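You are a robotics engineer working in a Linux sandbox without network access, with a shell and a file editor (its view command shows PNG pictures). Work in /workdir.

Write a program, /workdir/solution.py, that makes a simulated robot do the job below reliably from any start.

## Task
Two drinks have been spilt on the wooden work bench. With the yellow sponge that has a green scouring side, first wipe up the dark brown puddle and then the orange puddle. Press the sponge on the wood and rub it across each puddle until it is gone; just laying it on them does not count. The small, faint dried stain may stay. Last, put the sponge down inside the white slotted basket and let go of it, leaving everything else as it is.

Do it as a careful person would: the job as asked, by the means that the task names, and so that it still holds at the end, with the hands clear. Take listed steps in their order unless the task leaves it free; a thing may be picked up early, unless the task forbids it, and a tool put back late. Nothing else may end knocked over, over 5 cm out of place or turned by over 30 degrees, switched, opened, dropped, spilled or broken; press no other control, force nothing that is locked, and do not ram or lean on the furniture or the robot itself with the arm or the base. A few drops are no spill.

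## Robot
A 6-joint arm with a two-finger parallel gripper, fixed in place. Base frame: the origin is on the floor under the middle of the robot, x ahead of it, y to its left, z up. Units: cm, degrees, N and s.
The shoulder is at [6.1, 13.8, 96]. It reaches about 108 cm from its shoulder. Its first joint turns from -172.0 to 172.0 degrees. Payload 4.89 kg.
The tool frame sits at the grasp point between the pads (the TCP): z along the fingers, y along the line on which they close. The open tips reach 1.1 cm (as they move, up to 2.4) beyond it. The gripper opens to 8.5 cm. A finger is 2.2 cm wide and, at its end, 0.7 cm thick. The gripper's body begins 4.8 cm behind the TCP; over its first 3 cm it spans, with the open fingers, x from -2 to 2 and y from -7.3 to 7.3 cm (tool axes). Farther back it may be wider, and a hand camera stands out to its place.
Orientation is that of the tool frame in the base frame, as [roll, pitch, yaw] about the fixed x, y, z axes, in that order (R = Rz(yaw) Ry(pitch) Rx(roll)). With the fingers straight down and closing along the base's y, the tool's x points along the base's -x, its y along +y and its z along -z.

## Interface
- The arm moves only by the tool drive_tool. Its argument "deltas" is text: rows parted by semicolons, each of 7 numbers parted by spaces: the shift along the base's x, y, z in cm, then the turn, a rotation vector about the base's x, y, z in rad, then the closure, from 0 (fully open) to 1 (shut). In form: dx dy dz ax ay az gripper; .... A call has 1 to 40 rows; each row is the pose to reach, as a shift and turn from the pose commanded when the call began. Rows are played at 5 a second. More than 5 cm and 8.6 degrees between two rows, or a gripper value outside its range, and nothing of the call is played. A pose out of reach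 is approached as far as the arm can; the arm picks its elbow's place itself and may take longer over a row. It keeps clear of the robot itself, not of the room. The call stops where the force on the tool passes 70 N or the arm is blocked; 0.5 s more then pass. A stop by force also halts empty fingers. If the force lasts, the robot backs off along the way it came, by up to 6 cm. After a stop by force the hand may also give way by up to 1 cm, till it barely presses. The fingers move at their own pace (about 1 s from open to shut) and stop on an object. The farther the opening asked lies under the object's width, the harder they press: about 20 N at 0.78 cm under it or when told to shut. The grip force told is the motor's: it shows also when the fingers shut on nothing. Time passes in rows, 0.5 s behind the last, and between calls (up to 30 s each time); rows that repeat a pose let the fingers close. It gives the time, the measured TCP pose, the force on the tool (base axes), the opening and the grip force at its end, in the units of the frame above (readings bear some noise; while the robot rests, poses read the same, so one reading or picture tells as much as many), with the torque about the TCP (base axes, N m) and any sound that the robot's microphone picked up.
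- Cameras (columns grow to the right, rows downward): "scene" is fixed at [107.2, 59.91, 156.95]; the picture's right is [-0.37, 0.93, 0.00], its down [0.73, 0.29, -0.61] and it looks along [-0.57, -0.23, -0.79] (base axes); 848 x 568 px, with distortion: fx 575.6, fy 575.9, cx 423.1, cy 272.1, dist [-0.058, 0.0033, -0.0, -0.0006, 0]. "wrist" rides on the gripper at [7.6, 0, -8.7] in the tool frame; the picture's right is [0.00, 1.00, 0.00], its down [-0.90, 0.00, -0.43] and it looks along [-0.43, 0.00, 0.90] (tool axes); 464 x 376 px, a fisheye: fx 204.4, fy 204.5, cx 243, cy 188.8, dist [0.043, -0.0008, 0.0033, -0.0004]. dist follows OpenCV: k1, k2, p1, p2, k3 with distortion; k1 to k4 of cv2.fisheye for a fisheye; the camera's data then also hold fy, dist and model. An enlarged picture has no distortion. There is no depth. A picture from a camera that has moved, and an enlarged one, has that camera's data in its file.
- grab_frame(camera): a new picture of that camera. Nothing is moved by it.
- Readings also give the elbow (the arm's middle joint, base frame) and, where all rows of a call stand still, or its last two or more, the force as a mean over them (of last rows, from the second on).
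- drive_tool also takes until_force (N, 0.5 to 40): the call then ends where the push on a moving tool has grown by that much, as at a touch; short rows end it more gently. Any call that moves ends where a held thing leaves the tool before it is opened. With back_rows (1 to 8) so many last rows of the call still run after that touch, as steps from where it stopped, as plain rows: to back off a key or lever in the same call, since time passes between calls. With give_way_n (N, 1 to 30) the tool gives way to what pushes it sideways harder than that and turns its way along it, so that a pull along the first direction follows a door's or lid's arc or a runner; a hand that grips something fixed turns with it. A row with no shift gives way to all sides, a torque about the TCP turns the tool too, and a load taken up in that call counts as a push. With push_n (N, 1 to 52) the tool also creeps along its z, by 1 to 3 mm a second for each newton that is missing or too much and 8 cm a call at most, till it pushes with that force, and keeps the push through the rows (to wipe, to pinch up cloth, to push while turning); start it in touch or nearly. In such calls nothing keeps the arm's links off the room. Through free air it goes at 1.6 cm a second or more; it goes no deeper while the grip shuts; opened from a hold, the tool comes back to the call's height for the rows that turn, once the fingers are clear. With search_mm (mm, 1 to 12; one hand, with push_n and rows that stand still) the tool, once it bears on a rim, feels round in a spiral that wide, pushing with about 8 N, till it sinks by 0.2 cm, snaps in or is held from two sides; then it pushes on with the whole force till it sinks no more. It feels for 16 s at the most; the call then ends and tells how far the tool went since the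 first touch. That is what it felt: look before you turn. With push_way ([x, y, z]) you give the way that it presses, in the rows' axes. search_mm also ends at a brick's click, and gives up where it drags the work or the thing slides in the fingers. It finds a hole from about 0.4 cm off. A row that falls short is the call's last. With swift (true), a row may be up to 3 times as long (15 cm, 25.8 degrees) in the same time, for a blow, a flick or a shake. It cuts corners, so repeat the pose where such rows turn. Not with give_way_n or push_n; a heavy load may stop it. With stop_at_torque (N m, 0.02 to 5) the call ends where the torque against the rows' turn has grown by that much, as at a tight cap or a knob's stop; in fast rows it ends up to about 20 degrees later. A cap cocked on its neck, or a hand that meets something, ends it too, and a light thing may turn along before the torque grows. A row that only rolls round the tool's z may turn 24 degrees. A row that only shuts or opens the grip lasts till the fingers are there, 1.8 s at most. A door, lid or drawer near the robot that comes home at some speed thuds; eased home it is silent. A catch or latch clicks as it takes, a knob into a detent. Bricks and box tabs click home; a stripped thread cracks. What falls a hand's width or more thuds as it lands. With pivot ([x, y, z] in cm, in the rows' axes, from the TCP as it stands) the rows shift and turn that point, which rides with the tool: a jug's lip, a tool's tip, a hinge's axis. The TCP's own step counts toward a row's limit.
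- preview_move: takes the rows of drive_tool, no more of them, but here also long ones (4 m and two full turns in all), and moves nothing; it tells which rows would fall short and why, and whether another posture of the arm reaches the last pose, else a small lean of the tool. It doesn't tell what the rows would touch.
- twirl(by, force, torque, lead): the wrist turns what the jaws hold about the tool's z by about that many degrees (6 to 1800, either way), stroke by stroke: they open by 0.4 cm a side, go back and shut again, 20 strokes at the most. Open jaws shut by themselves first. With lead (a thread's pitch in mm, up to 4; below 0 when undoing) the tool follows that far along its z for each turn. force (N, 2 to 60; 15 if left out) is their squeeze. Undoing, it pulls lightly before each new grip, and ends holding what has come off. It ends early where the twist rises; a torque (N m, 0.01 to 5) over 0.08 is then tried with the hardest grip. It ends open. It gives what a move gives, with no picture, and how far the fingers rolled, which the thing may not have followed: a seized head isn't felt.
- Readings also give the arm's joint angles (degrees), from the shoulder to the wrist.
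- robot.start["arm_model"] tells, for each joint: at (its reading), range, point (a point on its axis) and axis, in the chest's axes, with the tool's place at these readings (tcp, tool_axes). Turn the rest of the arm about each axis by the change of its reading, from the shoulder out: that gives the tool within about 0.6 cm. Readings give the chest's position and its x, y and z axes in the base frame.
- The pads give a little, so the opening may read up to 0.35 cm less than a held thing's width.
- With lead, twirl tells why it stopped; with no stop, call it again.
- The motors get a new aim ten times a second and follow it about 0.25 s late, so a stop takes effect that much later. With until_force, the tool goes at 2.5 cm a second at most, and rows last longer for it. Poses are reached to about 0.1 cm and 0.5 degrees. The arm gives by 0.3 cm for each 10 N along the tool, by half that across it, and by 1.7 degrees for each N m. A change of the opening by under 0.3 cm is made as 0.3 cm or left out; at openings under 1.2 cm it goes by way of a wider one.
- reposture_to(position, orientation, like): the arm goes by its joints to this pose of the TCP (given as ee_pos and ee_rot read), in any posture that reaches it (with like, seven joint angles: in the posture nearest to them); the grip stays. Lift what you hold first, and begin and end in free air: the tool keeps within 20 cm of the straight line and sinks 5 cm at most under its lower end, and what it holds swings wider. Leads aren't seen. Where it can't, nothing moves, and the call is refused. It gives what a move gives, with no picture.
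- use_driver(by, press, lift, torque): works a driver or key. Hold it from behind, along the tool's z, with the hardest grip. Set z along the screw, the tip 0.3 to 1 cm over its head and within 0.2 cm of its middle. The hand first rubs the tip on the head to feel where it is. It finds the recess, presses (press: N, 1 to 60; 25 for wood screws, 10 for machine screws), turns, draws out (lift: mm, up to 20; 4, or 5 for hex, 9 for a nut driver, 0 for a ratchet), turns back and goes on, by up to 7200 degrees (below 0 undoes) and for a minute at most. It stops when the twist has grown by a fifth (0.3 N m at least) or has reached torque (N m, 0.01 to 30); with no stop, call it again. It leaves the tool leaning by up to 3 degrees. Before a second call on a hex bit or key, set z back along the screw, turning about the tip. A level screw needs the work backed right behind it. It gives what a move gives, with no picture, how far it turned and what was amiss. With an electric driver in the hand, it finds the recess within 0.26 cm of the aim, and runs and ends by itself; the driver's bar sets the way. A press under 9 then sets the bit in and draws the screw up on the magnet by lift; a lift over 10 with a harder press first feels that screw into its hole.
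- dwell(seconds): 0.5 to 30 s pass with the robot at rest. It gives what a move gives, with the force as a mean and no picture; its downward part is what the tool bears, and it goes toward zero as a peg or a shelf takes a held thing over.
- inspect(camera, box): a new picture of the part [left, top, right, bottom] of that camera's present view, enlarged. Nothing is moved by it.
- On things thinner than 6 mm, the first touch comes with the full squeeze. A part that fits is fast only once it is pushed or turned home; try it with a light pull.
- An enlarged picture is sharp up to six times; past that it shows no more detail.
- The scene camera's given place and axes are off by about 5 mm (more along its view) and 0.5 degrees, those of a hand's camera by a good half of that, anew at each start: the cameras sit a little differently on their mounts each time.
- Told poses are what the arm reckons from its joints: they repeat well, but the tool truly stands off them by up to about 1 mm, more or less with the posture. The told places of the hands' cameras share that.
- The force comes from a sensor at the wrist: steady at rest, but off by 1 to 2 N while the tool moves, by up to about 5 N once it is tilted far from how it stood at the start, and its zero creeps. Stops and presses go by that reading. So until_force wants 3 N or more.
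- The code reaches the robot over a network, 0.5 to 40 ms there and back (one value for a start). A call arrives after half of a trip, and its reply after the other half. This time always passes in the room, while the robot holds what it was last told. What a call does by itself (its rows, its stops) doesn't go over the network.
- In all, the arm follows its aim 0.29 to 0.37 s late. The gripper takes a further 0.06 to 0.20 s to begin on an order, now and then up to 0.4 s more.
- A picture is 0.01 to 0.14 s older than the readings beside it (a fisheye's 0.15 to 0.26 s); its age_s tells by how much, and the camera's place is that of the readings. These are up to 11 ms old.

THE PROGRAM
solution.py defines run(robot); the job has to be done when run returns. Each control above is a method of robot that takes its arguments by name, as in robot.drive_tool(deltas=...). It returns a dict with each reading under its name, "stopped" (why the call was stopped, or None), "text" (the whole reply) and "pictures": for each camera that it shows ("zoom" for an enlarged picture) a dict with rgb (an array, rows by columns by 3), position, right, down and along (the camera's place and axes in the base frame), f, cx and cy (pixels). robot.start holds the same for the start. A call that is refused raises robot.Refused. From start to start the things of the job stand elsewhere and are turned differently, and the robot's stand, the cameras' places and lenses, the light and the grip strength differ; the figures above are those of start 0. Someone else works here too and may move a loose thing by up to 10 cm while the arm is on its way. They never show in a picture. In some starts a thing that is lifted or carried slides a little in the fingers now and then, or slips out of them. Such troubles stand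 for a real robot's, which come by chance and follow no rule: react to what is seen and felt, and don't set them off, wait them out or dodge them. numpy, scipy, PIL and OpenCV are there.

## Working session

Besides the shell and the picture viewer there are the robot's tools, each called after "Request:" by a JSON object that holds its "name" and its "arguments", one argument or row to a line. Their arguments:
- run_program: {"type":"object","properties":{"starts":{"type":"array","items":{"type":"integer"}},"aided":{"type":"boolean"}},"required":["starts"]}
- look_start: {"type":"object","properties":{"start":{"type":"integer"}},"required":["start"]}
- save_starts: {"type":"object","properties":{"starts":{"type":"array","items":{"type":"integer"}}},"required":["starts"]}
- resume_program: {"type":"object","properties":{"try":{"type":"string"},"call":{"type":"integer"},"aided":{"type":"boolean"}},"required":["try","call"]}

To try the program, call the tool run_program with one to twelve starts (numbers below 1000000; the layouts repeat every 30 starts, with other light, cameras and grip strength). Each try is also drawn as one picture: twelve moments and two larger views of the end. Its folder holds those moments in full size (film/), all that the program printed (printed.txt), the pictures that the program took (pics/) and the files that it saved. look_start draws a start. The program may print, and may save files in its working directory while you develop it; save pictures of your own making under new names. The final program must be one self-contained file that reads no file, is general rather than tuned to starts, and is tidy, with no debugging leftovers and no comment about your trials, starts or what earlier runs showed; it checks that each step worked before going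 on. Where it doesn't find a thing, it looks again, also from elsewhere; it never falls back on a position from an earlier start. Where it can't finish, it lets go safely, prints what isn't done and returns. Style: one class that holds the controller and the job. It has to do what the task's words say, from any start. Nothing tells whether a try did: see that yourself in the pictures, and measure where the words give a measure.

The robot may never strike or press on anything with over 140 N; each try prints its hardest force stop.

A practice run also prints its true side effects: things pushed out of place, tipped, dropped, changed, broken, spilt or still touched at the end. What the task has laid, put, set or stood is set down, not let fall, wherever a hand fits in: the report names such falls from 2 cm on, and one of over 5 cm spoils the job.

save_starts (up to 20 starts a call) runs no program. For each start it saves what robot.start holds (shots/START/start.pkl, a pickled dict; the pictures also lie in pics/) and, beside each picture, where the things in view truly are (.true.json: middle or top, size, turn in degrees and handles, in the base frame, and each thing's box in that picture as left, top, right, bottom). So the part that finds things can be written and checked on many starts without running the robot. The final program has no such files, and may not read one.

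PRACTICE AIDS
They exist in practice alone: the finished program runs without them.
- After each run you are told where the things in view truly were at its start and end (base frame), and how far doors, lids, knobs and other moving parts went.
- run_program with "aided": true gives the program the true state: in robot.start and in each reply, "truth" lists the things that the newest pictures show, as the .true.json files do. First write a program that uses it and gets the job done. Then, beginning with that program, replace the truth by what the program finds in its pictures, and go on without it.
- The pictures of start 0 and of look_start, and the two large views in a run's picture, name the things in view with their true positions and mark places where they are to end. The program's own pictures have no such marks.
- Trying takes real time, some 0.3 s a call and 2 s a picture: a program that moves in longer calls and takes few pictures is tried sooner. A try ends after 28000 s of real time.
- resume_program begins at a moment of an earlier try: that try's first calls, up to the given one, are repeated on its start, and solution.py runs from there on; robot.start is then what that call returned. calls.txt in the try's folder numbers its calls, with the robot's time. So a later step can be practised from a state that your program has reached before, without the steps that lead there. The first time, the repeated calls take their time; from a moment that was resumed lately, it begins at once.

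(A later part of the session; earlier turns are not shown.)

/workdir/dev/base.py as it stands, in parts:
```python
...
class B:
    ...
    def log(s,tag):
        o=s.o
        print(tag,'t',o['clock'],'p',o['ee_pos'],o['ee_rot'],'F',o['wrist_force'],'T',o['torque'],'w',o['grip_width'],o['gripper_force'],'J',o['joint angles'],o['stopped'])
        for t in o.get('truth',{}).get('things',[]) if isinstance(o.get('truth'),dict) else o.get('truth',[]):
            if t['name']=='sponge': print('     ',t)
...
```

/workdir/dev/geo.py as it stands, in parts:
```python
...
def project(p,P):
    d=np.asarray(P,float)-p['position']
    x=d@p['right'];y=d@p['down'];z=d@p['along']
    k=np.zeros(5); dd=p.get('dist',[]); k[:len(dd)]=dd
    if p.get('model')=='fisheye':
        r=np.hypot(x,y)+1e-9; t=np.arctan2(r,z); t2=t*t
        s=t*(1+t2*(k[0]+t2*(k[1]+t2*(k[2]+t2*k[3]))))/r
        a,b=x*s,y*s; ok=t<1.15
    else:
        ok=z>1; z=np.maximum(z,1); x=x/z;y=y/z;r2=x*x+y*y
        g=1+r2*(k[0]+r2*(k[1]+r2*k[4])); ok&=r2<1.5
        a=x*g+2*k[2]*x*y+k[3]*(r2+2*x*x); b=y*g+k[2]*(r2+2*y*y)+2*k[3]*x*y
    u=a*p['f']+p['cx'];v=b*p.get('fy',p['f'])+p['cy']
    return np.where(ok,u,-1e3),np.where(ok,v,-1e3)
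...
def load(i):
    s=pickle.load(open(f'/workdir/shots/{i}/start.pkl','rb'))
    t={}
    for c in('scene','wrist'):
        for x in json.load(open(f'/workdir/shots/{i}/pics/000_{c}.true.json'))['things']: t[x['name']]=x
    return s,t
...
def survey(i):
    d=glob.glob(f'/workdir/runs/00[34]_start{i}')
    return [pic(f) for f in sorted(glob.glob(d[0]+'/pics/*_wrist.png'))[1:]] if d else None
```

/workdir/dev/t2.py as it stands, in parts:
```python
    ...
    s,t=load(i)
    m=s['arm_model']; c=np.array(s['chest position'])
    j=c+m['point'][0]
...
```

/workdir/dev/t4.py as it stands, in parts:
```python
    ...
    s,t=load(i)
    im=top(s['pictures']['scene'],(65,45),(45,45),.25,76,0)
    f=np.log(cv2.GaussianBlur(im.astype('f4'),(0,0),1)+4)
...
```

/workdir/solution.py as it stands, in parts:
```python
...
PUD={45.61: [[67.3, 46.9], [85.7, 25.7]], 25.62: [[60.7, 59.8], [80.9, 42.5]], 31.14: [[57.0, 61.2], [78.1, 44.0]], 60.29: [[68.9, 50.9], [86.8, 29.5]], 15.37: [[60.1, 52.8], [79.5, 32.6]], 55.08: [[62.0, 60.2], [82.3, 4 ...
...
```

View /workdir/dev/a.png

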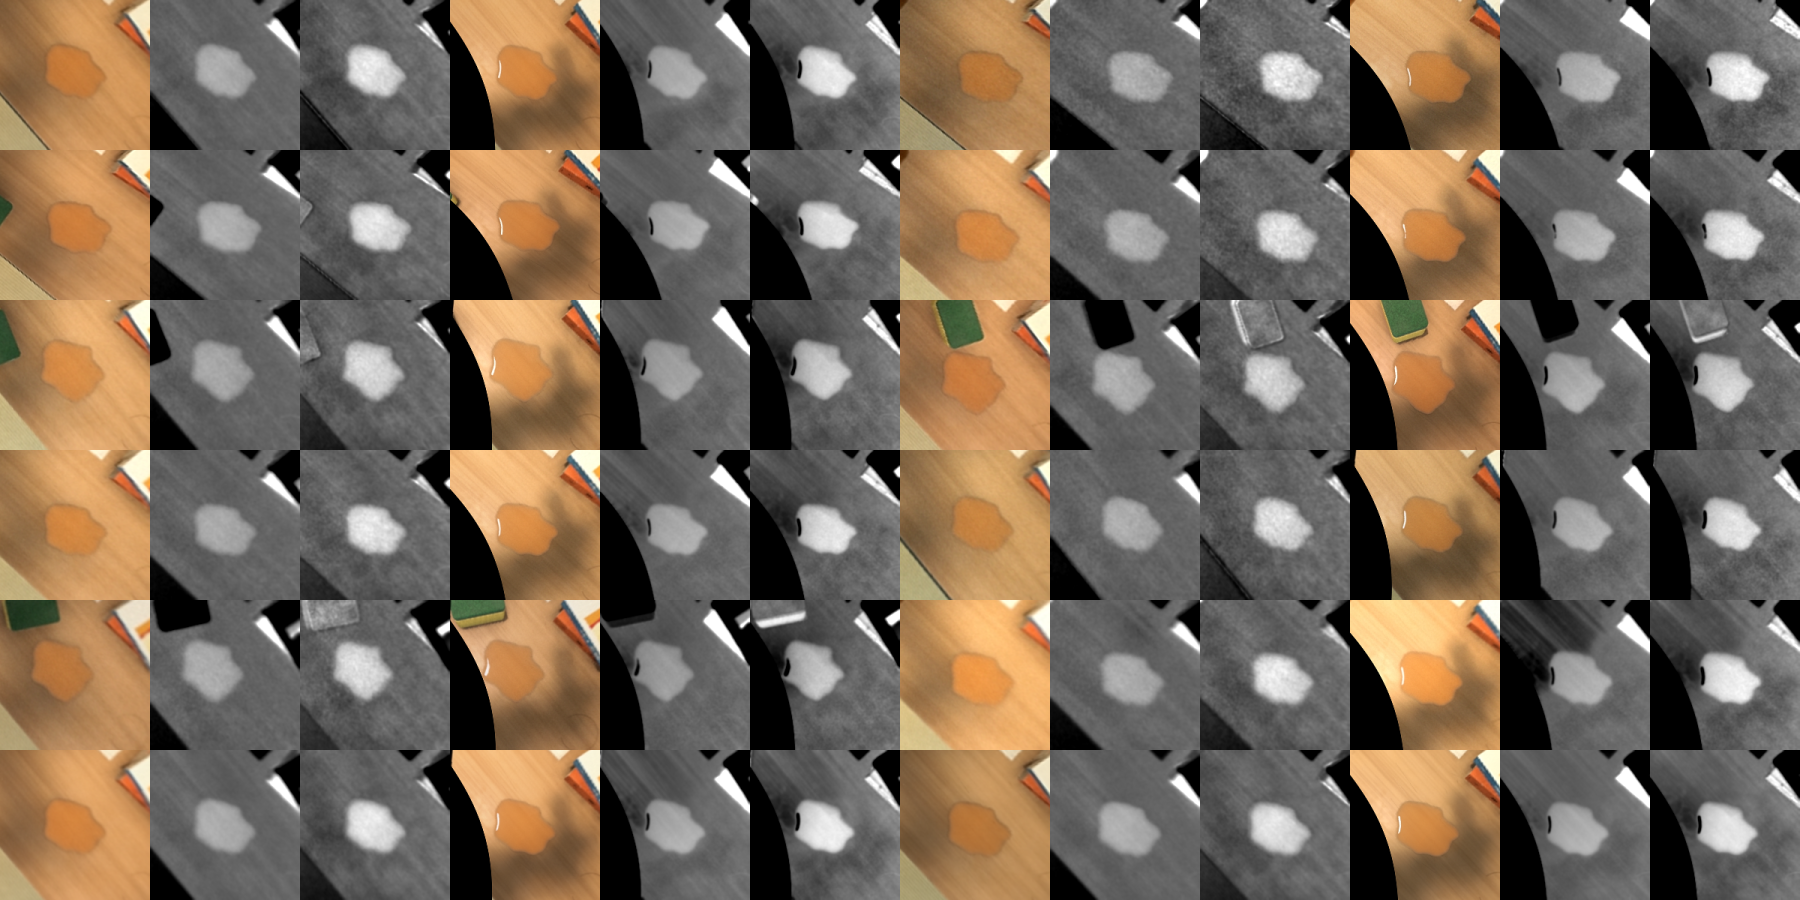

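```bash
cd /workdir; cat > dev/main.py <<'E'
"""Wipe the brown and then the orange puddle off the bench and leave the sponge in the basket.

Lengths are in cm and angles in degrees, in the base frame. The hand's attitude is
(heading, lean, roll): the heading points from the wrist camera to the fingers, the lean tips
the fingers toward the heading, and the roll tips them along the line on which they close.
"""
from types import SimpleNamespace

import cv2
import numpy as np
from scipy.spatial.transform import Rotation

# Sizes of the furniture and the things.
BENCH_Z = 76.0
SPONGE_LENGTH, SPONGE_WIDTH, SPONGE_HEIGHT = 9.5, 6.5, 3.2
BASKET_LENGTH, BASKET_WIDTH, BASKET_HEIGHT, BASKET_FLOOR = 20.4, 13.6, 9.0, 0.3
RIM_Z = BENCH_Z + BASKET_HEIGHT

# Sizes of the arm and the hand.
UPPER_ARM, FOREARM, WRIST_SIDE, WRIST_LINK, HAND_LENGTH = 42.5, 39.2, 13.2, 10.0, 24.2
OPEN_WIDTH = 8.5
TIP_REACH = 2.25        # finger tips beyond the TCP while they pinch the sponge
CAMERA_IN_TOOL = np.array([7.6, 0.0, -8.7])

# How the job is done.
PINCH_WIDTH = 3.7
PINCH_HEIGHT = 1.0      # finger tips over the surface on which the sponge lies
WORK_LEAN = 15.0        # lengthens the arm's reach and still lets the hand into the basket
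PRESS_N = 7.0
LANE_SPACING = 2.8
RUB_STEP = 1.7          # per row
CARRY_Z = RIM_Z + 6.5   # TCP height at which a held sponge passes over the basket
MIN_ELBOW = 14.0
SPECK_AREA = 0.15       # cm^2 of liquid that a picture cannot tell from grain
ATTEMPTS = 6


class SpillWiper:
    """Controller and job. A step that goes wrong raises RuntimeError and is begun anew."""

    def __init__(self, robot):
        self.robot = robot
        self.reading = robot.start
        self.column = np.add(robot.start["chest position"], robot.start["arm_model"]["point"][0])
        self.attitude = self.attitude_of(robot.start["ee_rot"])
        self.opening = OPEN_WIDTH
        self.holding = False
        self.sponge = self.basket = None
        self.puddles = {}

    # ------------------------------------------------------------------ geometry

    @staticmethod
    def rotation(attitude):
        heading, lean, roll = attitude
        return Rotation.from_euler("ZYX", [heading, 180.0 - lean, roll], degrees=True)

    @staticmethod
    def attitude_of(ee_rot):
        tool = Rotation.from_euler("xyz", ee_rot, degrees=True)
        upright = tool * Rotation.from_euler("y", 180.0, degrees=True)
        return upright.as_euler("ZYX", degrees=True) * [1, -1, -1]

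    @staticmethod
    def axes(heading):
        """Level unit vectors along and across a heading, as the rows of a matrix."""
        c, s = np.cos(np.radians(heading)), np.sin(np.radians(heading))
        return np.array([[c, s], [-s, c]])

    def bearing(self, xy):
        """Heading from the arm's first joint to a place."""
        dx, dy = np.asarray(xy)[:2] - self.column[:2]
        return np.degrees(np.arctan2(dy, dx))

    def headings_along(self, yaw, xy):
        """The headings parallel to a yaw that the wrist can take at a place."""
        outward = self.bearing(xy)
        turn = (yaw - outward + 90.0) % 180.0 - 90.0
        return [outward + t for t in (turn, turn - 180.0, turn + 180.0) if abs(t) < 135.0]

    def reaches(self, tcp, attitude, elbow=MIN_ELBOW):
        """Whether the arm gets to these TCP places with its elbow still bent that much."""
        fingers = self.rotation(attitude).as_matrix()[:, 2]
        wrist = np.atleast_2d(tcp) - HAND_LENGTH * fingers - self.column
        swing = np.arctan2(wrist[:, 1], wrist[:, 0])
        swing -= np.arcsin(WRIST_SIDE / np.maximum(np.hypot(wrist[:, 0], wrist[:, 1]), WRIST_SIDE))
        side = np.column_stack([-np.sin(swing), np.cos(swing), np.zeros_like(swing)])
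        link = np.cross(fingers, side)
        link /= np.linalg.norm(link, axis=1, keepdims=True)
        span = np.linalg.norm(wrist - WRIST_LINK * link - WRIST_SIDE * side, axis=1)
        longest = UPPER_ARM ** 2 + FOREARM ** 2 + 2 * UPPER_ARM * FOREARM * np.cos(np.radians(elbow))
        return span ** 2 <= longest

    def within_reach(self, tcp, attitude):
        """The place itself, or the nearest one toward the robot that the arm gets to."""
        inward = np.append(-self.axes(self.bearing(tcp))[0], 0.0)
        places = tcp + np.arange(0.0, 60.0, 0.25)[:, None] * inward
        return places[np.argmax(self.reaches(places, attitude, elbow=MIN_ELBOW / 2))]

    def hand_points(self, attitude, with_sponge):
        """Points on the outside of the hand, and of a held sponge, as offsets from the TCP."""
        def box(xs, ys, zs):
            spans = [np.linspace(*ends, int(abs(ends[1] - ends[0]) / 1.2) + 2) for ends in (xs, ys, zs)]
            return np.stack(np.meshgrid(*spans), axis=-1).reshape(-1, 3)

        parts = [box((-2, 2), (-7.3, 7.3), (-7.8, -4.8)),      # knuckles
                 box((-3.8, 3.8), (-3.8, 3.8), (-10, -7.8)),   # body
                 box((6.2, 10.2), (-1.6, 1.6), (-11, -8)),     # camera
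                 box((-7.5, -4), (-2, 2), (-11, -8))]          # block opposite the camera
        for side in (-1, 1):
            parts.append(np.concatenate([
                np.linspace([x, side * 5.2, 1.5], [x, side * 7.3, -4.8], 7) for x in (-1.4, 0, 1.4)]))
        points = self.rotation(attitude).apply(np.concatenate(parts))
        if with_sponge:
            sponge = box((-SPONGE_LENGTH / 2, SPONGE_LENGTH / 2),
                         (-SPONGE_WIDTH / 2, SPONGE_WIDTH / 2), (-4.0, -0.8))
            sponge[:, :2] = (sponge[:, :2] + self.sponge.in_hand) @ self.axes(attitude[0])
            points = np.concatenate([points, sponge])
        return points

    def clearance(self, tcp, attitude, with_sponge):
        """Distance from the hand to the basket's walls at each of these TCP places."""
        tcp = np.atleast_2d(tcp)
        if self.basket is None:
            return np.full(len(tcp), np.inf)
        points = tcp[:, None] + self.hand_points(attitude, with_sponge)
        local = np.abs((points[..., :2] - self.basket.centre) @ self.axes(self.basket.yaw).T)
        beyond = local - [BASKET_LENGTH / 2 - 0.4, BASKET_WIDTH / 2 - 0.4]
        level = np.linalg.norm(np.maximum(beyond, 0), axis=-1) - np.minimum(beyond.max(axis=-1), 0)
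        above = np.maximum(points[..., 2] - RIM_Z, 0)
        return np.hypot(np.maximum(level - 0.4, 0), above).min(axis=1)

    # ------------------------------------------------------------------ motion

    @property
    def tcp(self):
        return np.array(self.reading["ee_pos"], float)

    def drive(self, poses, **options):
        """Play (place, attitude) poses, one per row. Returns why the arm stopped, or None."""
        closure = 1.0 - self.opening / OPEN_WIDTH
        for first in range(0, len(poses), 40):
            back = Rotation.from_euler("xyz", self.reading["ee_rot"], degrees=True).inv()
            rows = []
            for place, attitude in poses[first:first + 40]:
                shift = place - self.tcp
                if "push_n" in options:
                    shift[2] = 0.0
                row = [*shift, *(self.rotation(attitude) * back).as_rotvec(), closure]
                rows.append(" ".join(f"{number:.4f}" for number in row))
            self.reading = self.robot.drive_tool(deltas="; ".join(rows), **options)
            stopped = self.reading["stopped"]
            self.attitude = self.attitude_of(self.reading["ee_rot"]) if stopped else np.array(attitude)
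            self.check_hold()
            if stopped:
                return stopped
        return None

    def check_hold(self):
        if self.holding and self.reading["gripper_force"] < 1.0:
            self.holding = False
            raise RuntimeError("the sponge is no longer between the fingers")

    def path(self, waypoints, step):
        """Poses from the present one through (place, attitude) waypoints, a row apart."""
        poses, place, attitude = [], self.tcp, self.attitude
        for goal, goal_attitude in waypoints:
            shift, turn = np.subtract(goal, place), np.subtract(goal_attitude, attitude)
            count = int(max(np.linalg.norm(shift) / step, np.linalg.norm(turn) / 7.0)) + 1
            poses += [(place + shift * k / count, attitude + turn * k / count)
                      for k in range(1, count + 1)]
            place, attitude = poses[-1]
        return poses

    def travel(self, goal, attitude):
        """Move through free air; over the height of the basket if it stands in the way."""
        here, goal = self.tcp, np.asarray(goal, float)
        clear_z = max(here[2], BENCH_Z + 8.0)
        over_z = max(here[2], goal[2], CARRY_Z)
        low = [([*here[:2], clear_z], self.attitude), (goal, attitude)]
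        high = [([*here[:2], over_z], self.attitude), ([*goal[:2], over_z], attitude), (goal, attitude)]
        for route in (low, high):
            poses = [(self.within_reach(p, a), a) for p, a in self.path(route, 4.0)]
            if all(self.clearance(p, a, self.holding)[0] > 2.0 for p, a in poses):
                break
        stopped = self.drive(poses + poses[-1:])
        if stopped:
            raise RuntimeError(f"the arm was stopped on its way ({stopped})")

    def lower(self, goal, force):
        """Go straight to a place, stopping at a touch. Returns whether something was touched."""
        return self.drive(self.path([(goal, self.attitude)], 0.5), until_force=force) is not None

    def rise(self, height):
        """Go straight up to a height, if the hand is below it."""
        if self.tcp[2] < height - 0.2:
            poses = self.path([([*self.tcp[:2], height], self.attitude)], 2.0)
            self.drive([(self.within_reach(p, a), a) for p, a in poses])

    def set_opening(self, width):
        self.opening = width
        self.drive([(self.tcp, self.attitude)])

    def snap(self, camera):
        return self.robot.grab_frame(camera=camera)["pictures"][camera]

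    def look_at(self, xy, height):
        """Take a wrist picture from that high over a place, which then shows above the fingers."""
        outward = self.bearing(xy)
        if self.holding:
            ahead = 0.26 * height
            attitude = np.array([outward, *self.attitude[1:]])
        else:
            ahead = 0.15 * height
            attitude = np.array([outward, 10.0, 0.0])
        camera = np.append(xy - ahead * self.axes(outward)[0], BENCH_Z + height)
        self.travel(camera - self.rotation(attitude).apply(CAMERA_IN_TOOL), attitude)
        return self.snap("wrist")

    # ------------------------------------------------------------------ vision

    @staticmethod
    def project(picture, points):
        """Pixel columns and rows of points in a picture; far outside it where the lens ends."""
        rays = points - np.asarray(picture["position"])
        x, y, z = (rays @ np.asarray(picture[axis]) for axis in ("right", "down", "along"))
        k = np.append(picture.get("dist", []), np.zeros(5))
        if picture.get("model") == "fisheye":
            radius = np.hypot(x, y) + 1e-9
            angle = np.arctan2(radius, z)
            scale = angle * np.polyval([k[3], k[2], k[1], k[0], 1.0], angle ** 2) / radius
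            u, v, seen = x * scale, y * scale, angle < 1.08
        else:
            x, y = x / np.maximum(z, 1.0), y / np.maximum(z, 1.0)
            r2 = x * x + y * y
            scale = np.polyval([k[4], k[1], k[0], 1.0], r2)
            u = x * scale + 2 * k[2] * x * y + k[3] * (r2 + 2 * x * x)
            v = y * scale + 2 * k[3] * x * y + k[2] * (r2 + 2 * y * y)
            seen = (z > 1.0) & (r2 < 1.5)
        u = u * picture["f"] + picture["cx"]
        v = v * picture.get("fy", picture["f"]) + picture["cy"]
        return np.where(seen, u, -99.0).astype(np.float32), np.where(seen, v, -99.0).astype(np.float32)

    def top_view(self, picture, centre, half, z, cell):
        """The picture laid onto a level square at height z, in colours relative to the wood.

        red is log(R/G), yellow is log(G/B) and light is log(G), each less the wood's value,
        so that shadows and the camera's colour cast drop out of the first two.
        """
        steps = np.arange(-half, half + cell / 2, cell)
        xy = np.dstack(np.meshgrid(centre[0] + steps, centre[1] + steps))
        u, v = self.project(picture, np.dstack([xy, np.full(xy.shape[:2], z)]))
        rgb = cv2.GaussianBlur(np.asarray(picture["rgb"], np.float32), (0, 0), 0.7)
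        seen = (u >= 1) & (v >= 1) & (u <= rgb.shape[1] - 2) & (v <= rgb.shape[0] - 2)
        logs = np.log(cv2.remap(rgb, u, v, cv2.INTER_LINEAR) + 4.0)
        red, yellow, light = logs[..., 0] - logs[..., 1], logs[..., 1] - logs[..., 2], logs[..., 1]
        woody = seen & (yellow > 0.2) & (yellow < 0.75) & (red > 0.38 * yellow) & (red < 0.5) & (light > 4.0)
        if woody.sum() * cell ** 2 < 30.0:
            tone = (0.27, 0.43, 4.9)
        else:
            tone = [np.median(channel[woody]) for channel in (red, yellow, light)]
        red, yellow, light = red - tone[0], yellow - tone[1], light - tone[2]
        wood = seen & (np.abs(red) < 0.12) & (np.abs(yellow) < 0.16) & (red + yellow < 0.16)
        return SimpleNamespace(xy=xy, cell=cell, seen=seen, wood=wood, red=red, yellow=yellow, light=light)

    @staticmethod
    def disk(view, diameter):
        size = 2 * int(diameter / view.cell / 2 + 0.5) + 1
        return cv2.getStructuringElement(cv2.MORPH_ELLIPSE, (size, size))

    def blobs(self, view, mask, thinnest, least_area):
        """The connected patches of a mask, largest first, without thin or small ones."""
        mask = cv2.morphologyEx((mask & view.seen).astype(np.uint8), cv2.MORPH_OPEN, self.disk(view, thinnest))
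        count, labels, stats, _ = cv2.connectedComponentsWithStats(mask)
        areas = stats[:, cv2.CC_STAT_AREA] * view.cell ** 2
        order = sorted(range(1, count), key=lambda label: -areas[label])
        return [labels == label for label in order if areas[label] >= least_area]

    @staticmethod
    def rectangle(points):
        """Centre, length, width and yaw of the smallest rectangle around points."""
        centre, (length, width), yaw = cv2.minAreaRect(points.astype(np.float32))
        if width > length:
            length, width, yaw = width, length, yaw + 90.0
        return SimpleNamespace(centre=np.array(centre), length=length, width=width, yaw=yaw)

    @staticmethod
    def liquid(view):
        """Where the view is more deeply coloured than wood, as both drinks are."""
        return (view.red + view.yellow > 0.17) & (view.red > 0.04) & (view.yellow > 0.05)

    @staticmethod
    def green(view):
        return (view.red < -0.5) & (view.yellow > -0.3)

    def find_puddle(self, picture, colour, centre, half):
        """The brown or orange puddle: a compact patch of liquid with wood around it."""
        view = self.top_view(picture, centre, half, BENCH_Z, 0.25)
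        for patch in self.blobs(view, self.liquid(view), 1.0, 35.0):
            hull = np.zeros(patch.shape, np.uint8)
            cv2.fillConvexPoly(hull, cv2.convexHull(cv2.findNonZero(patch.astype(np.uint8))), 1)
            ring = (cv2.dilate(hull, self.disk(view, 5.0)) > cv2.dilate(hull, self.disk(view, 1.5)))
            box = self.rectangle(view.xy[patch])
            compact = patch.sum() > 0.7 * hull.sum() and 5.0 < box.width and box.length < 22.0
            dark = np.median(view.red[patch]) > 0.3 and np.median(view.light[patch]) < -0.5
            if compact and view.wood[ring].mean() > 0.5 and dark == (colour == "brown"):
                points = view.xy[hull > 0]
                return SimpleNamespace(centre=points.mean(axis=0), points=points)
        return None

    def find_remains(self, picture, puddle):
        """Points of liquid on and around a puddle's place; None if the picture misses part of it."""
        view = self.top_view(picture, puddle.centre, 14.0, BENCH_Z, 0.125)
        cells = np.round((puddle.points - view.xy[0, 0]) / view.cell).astype(np.int32)
        place = np.zeros(view.seen.shape, np.uint8)
        cv2.fillConvexPoly(place, cv2.convexHull(cells), 1)
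        shown = view.seen & (view.red > -0.25) & (view.light > -2.0)
        if shown[place > 0].mean() < 0.97:
            return None
        around = cv2.dilate(place, self.disk(view, 5.0)) > 0
        patches = self.blobs(view, self.liquid(view) & around, 0.25, SPECK_AREA)
        return np.concatenate([view.xy[patch] for patch in patches] + [np.empty((0, 2))])

    def find_sponge(self, picture, centre, half, floor=BENCH_Z):
        """The sponge lying flat, by its green side or else by its whole outline."""
        cell = 0.125 if half < 25 else 0.25
        top = self.top_view(picture, centre, half, floor + SPONGE_HEIGHT, cell)
        foot = self.top_view(picture, centre, half, floor, cell)
        outlines = [cv2.morphologyEx(((v.yellow - v.red > 0.52) & (v.red < 0) & (v.yellow > -0.3)).astype(np.uint8),
                                     cv2.MORPH_CLOSE, self.disk(v, 0.6)) > 0 for v in (top, foot)]
        for mask in (self.green(top), outlines[0] & outlines[1]):
            for patch in self.blobs(top, mask, 1.0, 35.0):
                box = self.rectangle(top.xy[patch])
                filled = patch.sum() * cell ** 2 / (box.length * box.width)
                if abs(box.length - SPONGE_LENGTH) < 1.5 and abs(box.width - SPONGE_WIDTH) < 1.3 and filled > 0.8:
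                    return box
        return None

    def find_basket(self, picture, centre, half):
        """The basket, by its rim: a thin white rectangle of known size with no wood inside."""
        view = self.top_view(picture, centre, half, RIM_Z, 0.2 if half < 35 else 0.3)
        blue = view.light - view.yellow
        pale = (view.seen & (view.yellow < -0.15) & (blue > -0.3)).astype(np.float32)
        size, middle = blue.shape[0], (blue.shape[0] - 1) / 2
        long, short = (np.array([BASKET_LENGTH, BASKET_WIDTH]) - 0.6) / 2 / view.cell
        gap = int(round(0.8 / view.cell))

        def shifted(image, dx, dy):
            return cv2.warpAffine(image, np.float32([[1, 0, -dx], [0, 1, -dy]]), (size, size))

        def best_fit(yaw):
            turn = cv2.getRotationMatrix2D((middle, middle), yaw, 1.0)
            level, white = (cv2.warpAffine(image, turn, (size, size)) for image in (blue, pale))
            sides = []
            for dx, dy, run in ((1, 0, (1, int(1.6 * short))), (0, 1, (int(1.7 * long), 1))):
                drops = [np.clip(level - np.roll(level, (-s * gap * dy, -s * gap * dx), (0, 1)), -0.2, 0.3)
                         for s in (1, -1)]
                for sign, outer, inner in ((1, *drops), (-1, *drops[::-1])):
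                    ridge = cv2.blur(white * (outer + np.minimum(inner, 0.15)), run)
                    sides.append(shifted(ridge, sign * dx * long, sign * dy * short))
            filled = cv2.blur(white, (int(2 * long), int(2 * short)))
            score = (np.sum(sides, axis=0) - 0.5 * np.max(sides, axis=0)) * np.clip(filled / 0.6, 0, 1) ** 2
            row, col = np.unravel_index(np.argmax(score), score.shape)
            cell = cv2.invertAffineTransform(turn) @ [col, row, 1.0]
            return SimpleNamespace(centre=view.xy[0, 0] + cell * view.cell, yaw=yaw, score=score[row, col])

        fit = max(map(best_fit, np.arange(0.0, 180.0, 3.0)), key=lambda f: f.score)
        fit = max(map(best_fit, fit.yaw + np.arange(-2.0, 2.1, 0.5)), key=lambda f: f.score)
        return fit if fit.score > 0.0 else None
E
cat > dev/t6.py <<'E'
import sys,time; sys.path.insert(0,'dev')
from geo import *; from main import *
from types import SimpleNamespace as NS
exec(open('dev/pud.txt').read())
BK={1:(41.6,74.9,-39),14:(44.6,70.4,-44),16:(45.5,68.2,-44)}
what=sys.argv[1]
for i in range(20):
    s,t=load(i); br,og=map(np.array,PUD[round(s['ee_pos'][0],2)]); P=survey(i)
    w=SpillWiper(NS(start=s)); sc=s['pictures']['scene']
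    pics=[(sc,(6,0),105)]+([(P[0],br,45),(P[1],br,45),(P[2],br,45),(P[3],br,45)] if P else [])
    out=[]; t0=time.time()
    for k,(p,c,h) in enumerate(pics):
        if what=='s':
            sp=t['sponge']; co=np.array(sp['corners'])[:,:2]; L=max([co[1]-co[0],co[2]-co[1]],key=np.linalg.norm)
            f=w.find_sponge(p,*((c,h) if k!=3 else (sp['centre'],20)))
            out.append('--' if f is None else '%.2f %+.0f (%.1fx%.1f)'%(np.linalg.norm(f.centre-sp['centre'][:2]),(f.yaw-np.degrees(np.arctan2(L[1],L[0]))+90)%180-90,f.length,f.width))
        if what=='p':
            for col,tr in (('brown',br),('orange',og)):
                f=w.find_puddle(p,col,c,h)
                out.append('--' if f is None else '%.1f/%d'%(np.linalg.norm(f.centre-tr),len(f.points)/16))
        if what=='b':
            tr=BK.get(i) or (*t['white basket']['top'][:2],t['white basket']['yaw']-3)
            f=w.find_basket(p,*((br,45) if k!=2 else (tr[:2],25)))
            out.append('--' if f is None else '%.2f %+.1f s%.2f'%(np.linalg.norm(f.centre-tr[:2]),(f.yaw-tr[2]+90)%180-90,f.score))
    print(i,' | '.join(out),'%.1fs'%(time.time()-t0))
E
python3 dev/t6.py s; python3 dev/t6.py p; python3 dev/t6.py b
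```

```text
0 0.85 -0 (9.1x6.1) | 0.45 -1 (8.6x5.8) | 0.54 -2 (8.4x5.7) | 0.18 -0 (8.9x6.1) | -- 0.2s
1 0.45 +0 (9.0x6.0) | 0.47 +0 (9.0x5.9) | 0.47 +0 (8.8x6.1) | 0.28 +0 (9.4x6.5) | -- 0.2s
2 0.68 -0 (9.1x6.0) | 0.55 -0 (9.0x6.0) | -- | 0.73 -0 (9.0x6.2) | -- 0.2s
3 0.38 -1 (8.9x5.8) | 0.11 -1 (8.7x5.8) | -- | 0.01 -0 (9.1x6.2) | 0.08 -1 (9.1x6.1) 0.2s
4 -- 0.1s
5 1.75 -1 (8.8x6.0) | 0.46 -1 (9.0x5.8) | 0.48 -1 (8.5x5.8) | 0.64 -1 (9.2x6.2) | -- 0.2s
6 1.21 -1 (9.1x6.2) | 0.40 -1 (8.8x5.8) | -- | 0.44 -0 (9.0x6.1) | 0.50 -1 (9.0x6.1) 0.2s
7 0.67 -1 (9.1x6.2) | 0.17 -0 (8.8x6.0) | -- | 0.34 +0 (9.0x6.1) | -- 0.2s
8 1.12 +0 (9.2x6.1) | 0.27 +0 (9.1x6.0) | -- | 0.50 +0 (9.2x6.3) | -- 0.2s
9 0.79 +0 (9.3x6.2) | 0.82 -0 (8.6x5.8) | 1.17 -1 (8.3x5.5) | 0.56 -1 (8.9x6.0) | -- 0.2s
10 1.28 +0 (9.4x6.1) | 0.66 +0 (8.9x5.9) | -- | 0.55 +0 (9.1x6.2) | 0.44 +0 (9.2x6.0) 0.2s
11 0.63 +1 (9.2x5.9) | 0.69 +0 (8.9x5.7) | 1.07 -0 (8.4x5.6) | 0.60 +0 (9.0x6.1) | -- 0.2s
12 0.61 +1 (8.8x5.8) | 0.29 +1 (8.6x5.7) | -- | 0.38 +1 (8.9x6.0) | -- 0.2s
13 1.24 +0 (9.1x5.9) | 0.45 +0 (8.7x5.7) | 0.23 +0 (8.5x5.5) | 0.31 -1 (9.0x6.2) | -- 0.2s
14 2.71 +1 (9.1x6.1) | 0.56 -0 (8.8x5.9) | -- | 0.61 -1 (8.8x6.0) | 0.62 -0 (8.4x6.1) 0.2s
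15 -- | 0.29 -0 (8.6x5.7) | -- | 0.32 -0 (8.8x6.0) | 1.05 -0 (8.1x6.1) 0.2s
16 0.53 +1 (9.0x6.2) | 0.49 -1 (8.6x5.6) | -- | 0.31 -1 (9.1x6.1) | -- 0.2s
17 0.33 -1 (9.1x6.0) | 0.26 -0 (8.9x6.0) | -- | 0.39 -1 (9.3x6.4) | -- 0.2s
18 -- | 0.40 +0 (8.6x5.7) | 0.66 +1 (8.3x5.4) | 0.43 +0 (9.0x6.1) | -- 0.2s
19 0.69 +0 (9.2x6.0) | 0.29 +0 (8.9x6.0) | 0.14 +1 (8.5x5.8) | 0.24 -1 (9.3x6.4) | -- 0.2s
0 0.2/96 | 0.1/90 | 0.5/93 | 0.8/91 | 0.9/96 | -- | -- | -- | -- | 0.4/85 0.3s
1 0.1/96 | 0.3/60 | 1.0/97 | 2.8/95 | 1.1/103 | -- | -- | -- | -- | 2.4/93 0.2s
2 0.2/113 | 0.4/84 | 0.3/112 | 0.7/92 | 0.2/116 | -- | 0.1/107 | 0.3/87 | -- | 0.5/87 0.2s
3 0.1/118 | 0.2/105 | 0.4/112 | 0.4/105 | 0.3/117 | -- | 0.2/115 | 0.5/100 | -- | 0.6/98 0.2s
4 -- | -- 0.2s
5 0.2/92 | 0.3/84 | 1.7/96 | 2.9/94 | 2.2/102 | -- | -- | -- | -- | 2.6/93 0.2s
6 0.1/95 | 0.2/99 | 1.5/93 | 1.2/100 | 1.3/97 | -- | 1.8/68 | 1.1/99 | -- | 1.3/94 0.2s
7 0.1/97 | 0.3/88 | 0.1/93 | 0.7/96 | 0.4/96 | -- | 0.4/93 | 0.4/93 | -- | 0.6/92 0.2s
8 0.2/102 | 0.2/101 | 1.0/97 | 1.3/101 | 0.9/100 | -- | 1.2/98 | 1.5/98 | -- | 1.4/94 0.2s
9 0.1/100 | 0.3/88 | 1.5/95 | 0.9/91 | 1.2/96 | -- | -- | -- | -- | 1.2/86 0.2s
10 0.1/100 | 0.2/94 | 1.8/95 | 1.3/102 | 1.8/98 | -- | 2.1/60 | 1.3/99 | -- | 1.5/97 0.2s
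11 0.1/98 | 0.3/89 | 1.0/94 | 1.0/90 | 1.0/96 | -- | -- | -- | -- | 1.0/87 0.2s
12 0.1/113 | 0.2/91 | 0.3/108 | 0.3/91 | 0.0/112 | -- | 0.2/110 | 0.3/88 | -- | 0.7/86 0.2s
13 0.2/95 | 0.3/88 | 1.0/94 | 1.1/91 | 1.2/99 | -- | -- | -- | -- | 1.1/86 0.2s
14 0.2/110 | 0.3/91 | 2.2/108 | 1.7/101 | 2.2/112 | -- | 2.2/109 | 1.9/95 | -- | 1.8/93 0.2s
15 0.3/84 | 0.3/93 | 3.3/103 | 3.0/101 | 3.5/114 | -- | 3.3/108 | 3.1/97 | -- | 2.4/86 0.2s
16 0.1/97 | 0.2/83 | 0.8/94 | 1.3/95 | -- | -- | -- | -- | -- | 1.2/92 0.2s
17 0.1/112 | 0.2/89 | 0.3/113 | 0.5/93 | 0.2/112 | -- | 0.5/116 | 0.4/92 | -- | 0.3/90 0.2s
18 -- | -- | 0.5/93 | 0.5/92 | 0.4/98 | -- | -- | -- | -- | 0.6/87 0.3s
19 0.2/98 | 0.3/83 | 0.2/96 | 1.0/93 | 0.3/101 | -- | -- | -- | -- | 0.9/89 0.2s
0 1.26 +0.0 s1.31 | 0.41 -0.5 s1.22 | 0.20 +0.5 s1.51 | 17.36 +0.5 s0.60 | 48.05 -60.0 s0.43 1.2s
1 1.56 +1.0 s1.22 | 1.69 +0.5 s1.11 | 1.90 +0.5 s0.93 | 41.83 +30.0 s0.53 | 44.45 -58.5 s0.50 1.1s
2 0.90 +0.0 s1.22 | 0.74 -0.5 s1.30 | 0.72 +0.0 s1.48 | 21.03 -46.5 s0.57 | 42.90 -57.5 s0.59 1.1s
3 0.30 +0.0 s1.34 | 0.28 +0.5 s1.07 | 0.00 +0.5 s1.29 | 49.40 -81.0 s0.46 | 43.83 -56.5 s0.49 1.2s
4 1.22 +0.0 s1.22 0.3s
5 0.97 +0.5 s1.40 | 0.49 +0.0 s1.05 | 0.72 +1.0 s0.99 | 58.71 -48.0 s0.59 | 40.13 -62.5 s0.49 1.3s
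6 0.98 -0.5 s1.27 | 0.37 -0.5 s1.35 | 0.20 -0.5 s1.47 | 39.88 -44.5 s0.43 | 45.27 -56.5 s0.49 1.4s
7 0.79 -1.0 s1.21 | 0.44 +0.5 s1.17 | 0.20 +0.0 s1.50 | 25.55 -49.0 s0.52 | 43.30 -57.0 s0.45 1.4s
8 1.11 +0.5 s1.19 | 0.35 -0.5 s1.11 | 0.45 +0.0 s1.29 | 50.22 -84.0 s0.49 | 56.04 -39.5 s0.41 1.3s
9 1.71 +0.5 s0.77 | 0.53 +0.0 s1.20 | 0.57 +0.0 s1.47 | 26.45 -42.5 s0.57 | 40.26 -63.5 s0.47 1.3s
10 1.85 -0.5 s0.90 | 0.56 +0.0 s1.23 | 0.40 +0.5 s1.42 | 39.61 -53.0 s0.51 | 48.07 -59.5 s0.52 1.0s
11 0.86 +1.5 s1.12 | 0.48 +0.0 s1.11 | 0.63 +0.0 s1.45 | 17.32 -2.0 s0.55 | 45.42 -57.5 s0.48 1.1s
12 0.24 -0.5 s1.37 | 0.24 -0.5 s1.32 | 0.20 -0.5 s1.49 | 47.55 +77.0 s0.51 | 48.01 -58.0 s0.43 1.0s
13 1.18 +0.5 s1.27 | 0.70 +0.5 s1.26 | 0.40 +0.5 s1.41 | 31.70 +51.0 s0.57 | 54.64 -38.5 s0.52 1.0s
14 2.16 +0.5 s1.29 | 3.84 -0.5 s1.25 | 3.82 -0.5 s1.35 | 29.29 -47.5 s0.52 | 46.78 -58.5 s0.55 1.0s
15 1.39 +0.5 s1.13 | 0.72 +0.0 s1.12 | 0.40 +0.5 s1.48 | 50.54 +80.0 s0.52 | 47.44 -61.0 s0.44 1.0s
16 0.45 -1.5 s1.28 | 0.28 -0.5 s1.08 | 0.28 +0.0 s1.21 | 29.18 +48.0 s0.58 | 45.37 -59.0 s0.46 1.0s
17 0.66 -1.0 s1.24 | 0.55 -0.5 s1.02 | 0.45 +0.5 s1.09 | 24.65 -46.0 s0.69 | 39.91 -62.5 s0.48 1.0s
18 0.34 +0.0 s1.31 | 0.31 +0.0 s1.24 | 0.20 +0.0 s1.45 | 53.47 +46.0 s0.58 | 47.54 -62.0 s0.50 1.0s
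19 0.58 +0.0 s1.33 | 0.24 +0.5 s1.32 | 0.40 +0.0 s1.20 | 57.71 -43.0 s0.54 | 47.90 +30.5 s0.53 1.0s
```

```bash
cd /workdir; cat > dev/t7.py <<'E'
import sys,time; sys.path.insert(0,'dev')
from geo import *; from main import *
from types import SimpleNamespace as NS
exec(open('dev/pud.txt').read())
for i in range(20):
    s,t=load(i); br,og=map(np.array,PUD[round(s['ee_pos'][0],2)]); P=survey(i)
    u=(og-br)/np.linalg.norm(og-br); v=np.array([-u[1],u[0]])
    out=[]
    for p in [s['pictures']['scene']]+([P[0]] if P else []):
        for c in (br-9*v,br-40*v+10*u):
            im=top(p,c,(2,2),.25,76).reshape(-1,3); f=np.log(np.median(im,0)+4.); a=f[0]-f[1]; b=f[1]-f[2]
            out.append('a%.2f b%.2f h%+.2f l%.1f'%(a,b,a-.5*b,f[1]))
    print(i,' | '.join(out))
E
python3 dev/t7.py
```

```text
0 a0.27 b0.40 h+0.07 l5.1 | a-0.04 b0.08 h-0.08 l4.0 | a0.25 b0.33 h+0.08 l5.1 | a0.00 b0.00 h+0.00 l1.4
1 a0.23 b0.40 h+0.03 l5.0 | a0.10 b0.41 h-0.10 l4.7 | a0.21 b0.29 h+0.07 l5.1 | a0.00 b0.00 h+0.00 l1.4
2 a0.31 b0.46 h+0.07 l5.0 | a0.20 b0.48 h-0.04 l4.9 | a0.26 b0.30 h+0.11 l5.2 | a0.00 b0.00 h+0.00 l1.4
3 a0.29 b0.42 h+0.08 l5.0 | a0.12 b0.35 h-0.05 l5.0 | a0.25 b0.30 h+0.10 l5.3 | a0.00 b0.00 h+0.00 l1.4
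4 a0.34 b0.48 h+0.10 l5.0 | a0.19 b0.24 h+0.07 l3.3
5 a0.28 b0.43 h+0.07 l5.0 | a0.07 b0.30 h-0.08 l5.0 | a0.24 b0.30 h+0.08 l5.2 | a0.00 b0.00 h+0.00 l1.4
6 a0.26 b0.33 h+0.09 l4.9 | a-0.03 b0.08 h-0.07 l3.6 | a0.18 b0.21 h+0.07 l5.1 | a0.00 b0.00 h+0.00 l1.4
7 a0.28 b0.42 h+0.07 l4.9 | a0.15 b0.43 h-0.06 l4.6 | a0.23 b0.31 h+0.07 l5.3 | a0.00 b0.00 h+0.00 l1.4
8 a0.22 b0.34 h+0.06 l5.1 | a0.03 b0.27 h-0.11 l5.0 | a0.22 b0.28 h+0.08 l5.3 | a0.00 b0.00 h+0.00 l1.4
9 a0.24 b0.38 h+0.05 l5.1 | a0.08 b0.18 h-0.01 l3.6 | a0.20 b0.28 h+0.06 l5.1 | a0.00 b0.00 h+0.00 l1.4
10 a0.20 b0.32 h+0.04 l5.0 | a0.08 b0.34 h-0.09 l4.8 | a0.27 b0.30 h+0.12 l5.2 | a0.00 b0.00 h+0.00 l1.4
11 a0.25 b0.38 h+0.06 l5.2 | a0.12 b0.39 h-0.07 l5.0 | a0.23 b0.30 h+0.07 l5.2 | a0.00 b0.00 h+0.00 l1.4
12 a0.29 b0.45 h+0.06 l4.9 | a0.13 b0.41 h-0.07 l4.7 | a0.23 b0.30 h+0.08 l5.2 | a0.00 b0.00 h+0.00 l1.4
13 a0.24 b0.41 h+0.04 l5.0 | a0.11 b0.39 h-0.08 l4.6 | a0.19 b0.29 h+0.05 l5.2 | a0.00 b0.00 h+0.00 l1.4
14 a0.18 b0.31 h+0.02 l5.0 | a0.07 b0.35 h-0.10 l4.8 | a0.24 b0.25 h+0.11 l5.2 | a0.00 b0.00 h+0.00 l1.4
15 a0.22 b0.30 h+0.07 l5.0 | a0.01 b0.19 h-0.08 l5.0 | a0.23 b0.26 h+0.10 l5.1 | a0.00 b0.00 h+0.00 l1.4
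16 a0.24 b0.46 h+0.01 l5.2 | a0.08 b0.26 h-0.05 l3.6 | a0.13 b0.31 h-0.02 l5.4 | a0.00 b0.00 h+0.00 l1.4
17 a0.31 b0.49 h+0.06 l5.0 | a0.06 b0.10 h+0.01 l3.5 | a0.25 b0.36 h+0.07 l5.1 | a0.00 b0.00 h+0.00 l1.4
18 a0.38 b0.49 h+0.13 l5.1 | a0.16 b0.35 h-0.02 l4.9 | a0.25 b0.31 h+0.09 l5.2 | a0.00 b0.00 h+0.00 l1.4
19 a0.28 b0.44 h+0.06 l5.0 | a0.03 b0.27 h-0.10 l5.0 | a0.22 b0.29 h+0.07 l5.1 | a0.00 b0.00 h+0.00 l1.4
```

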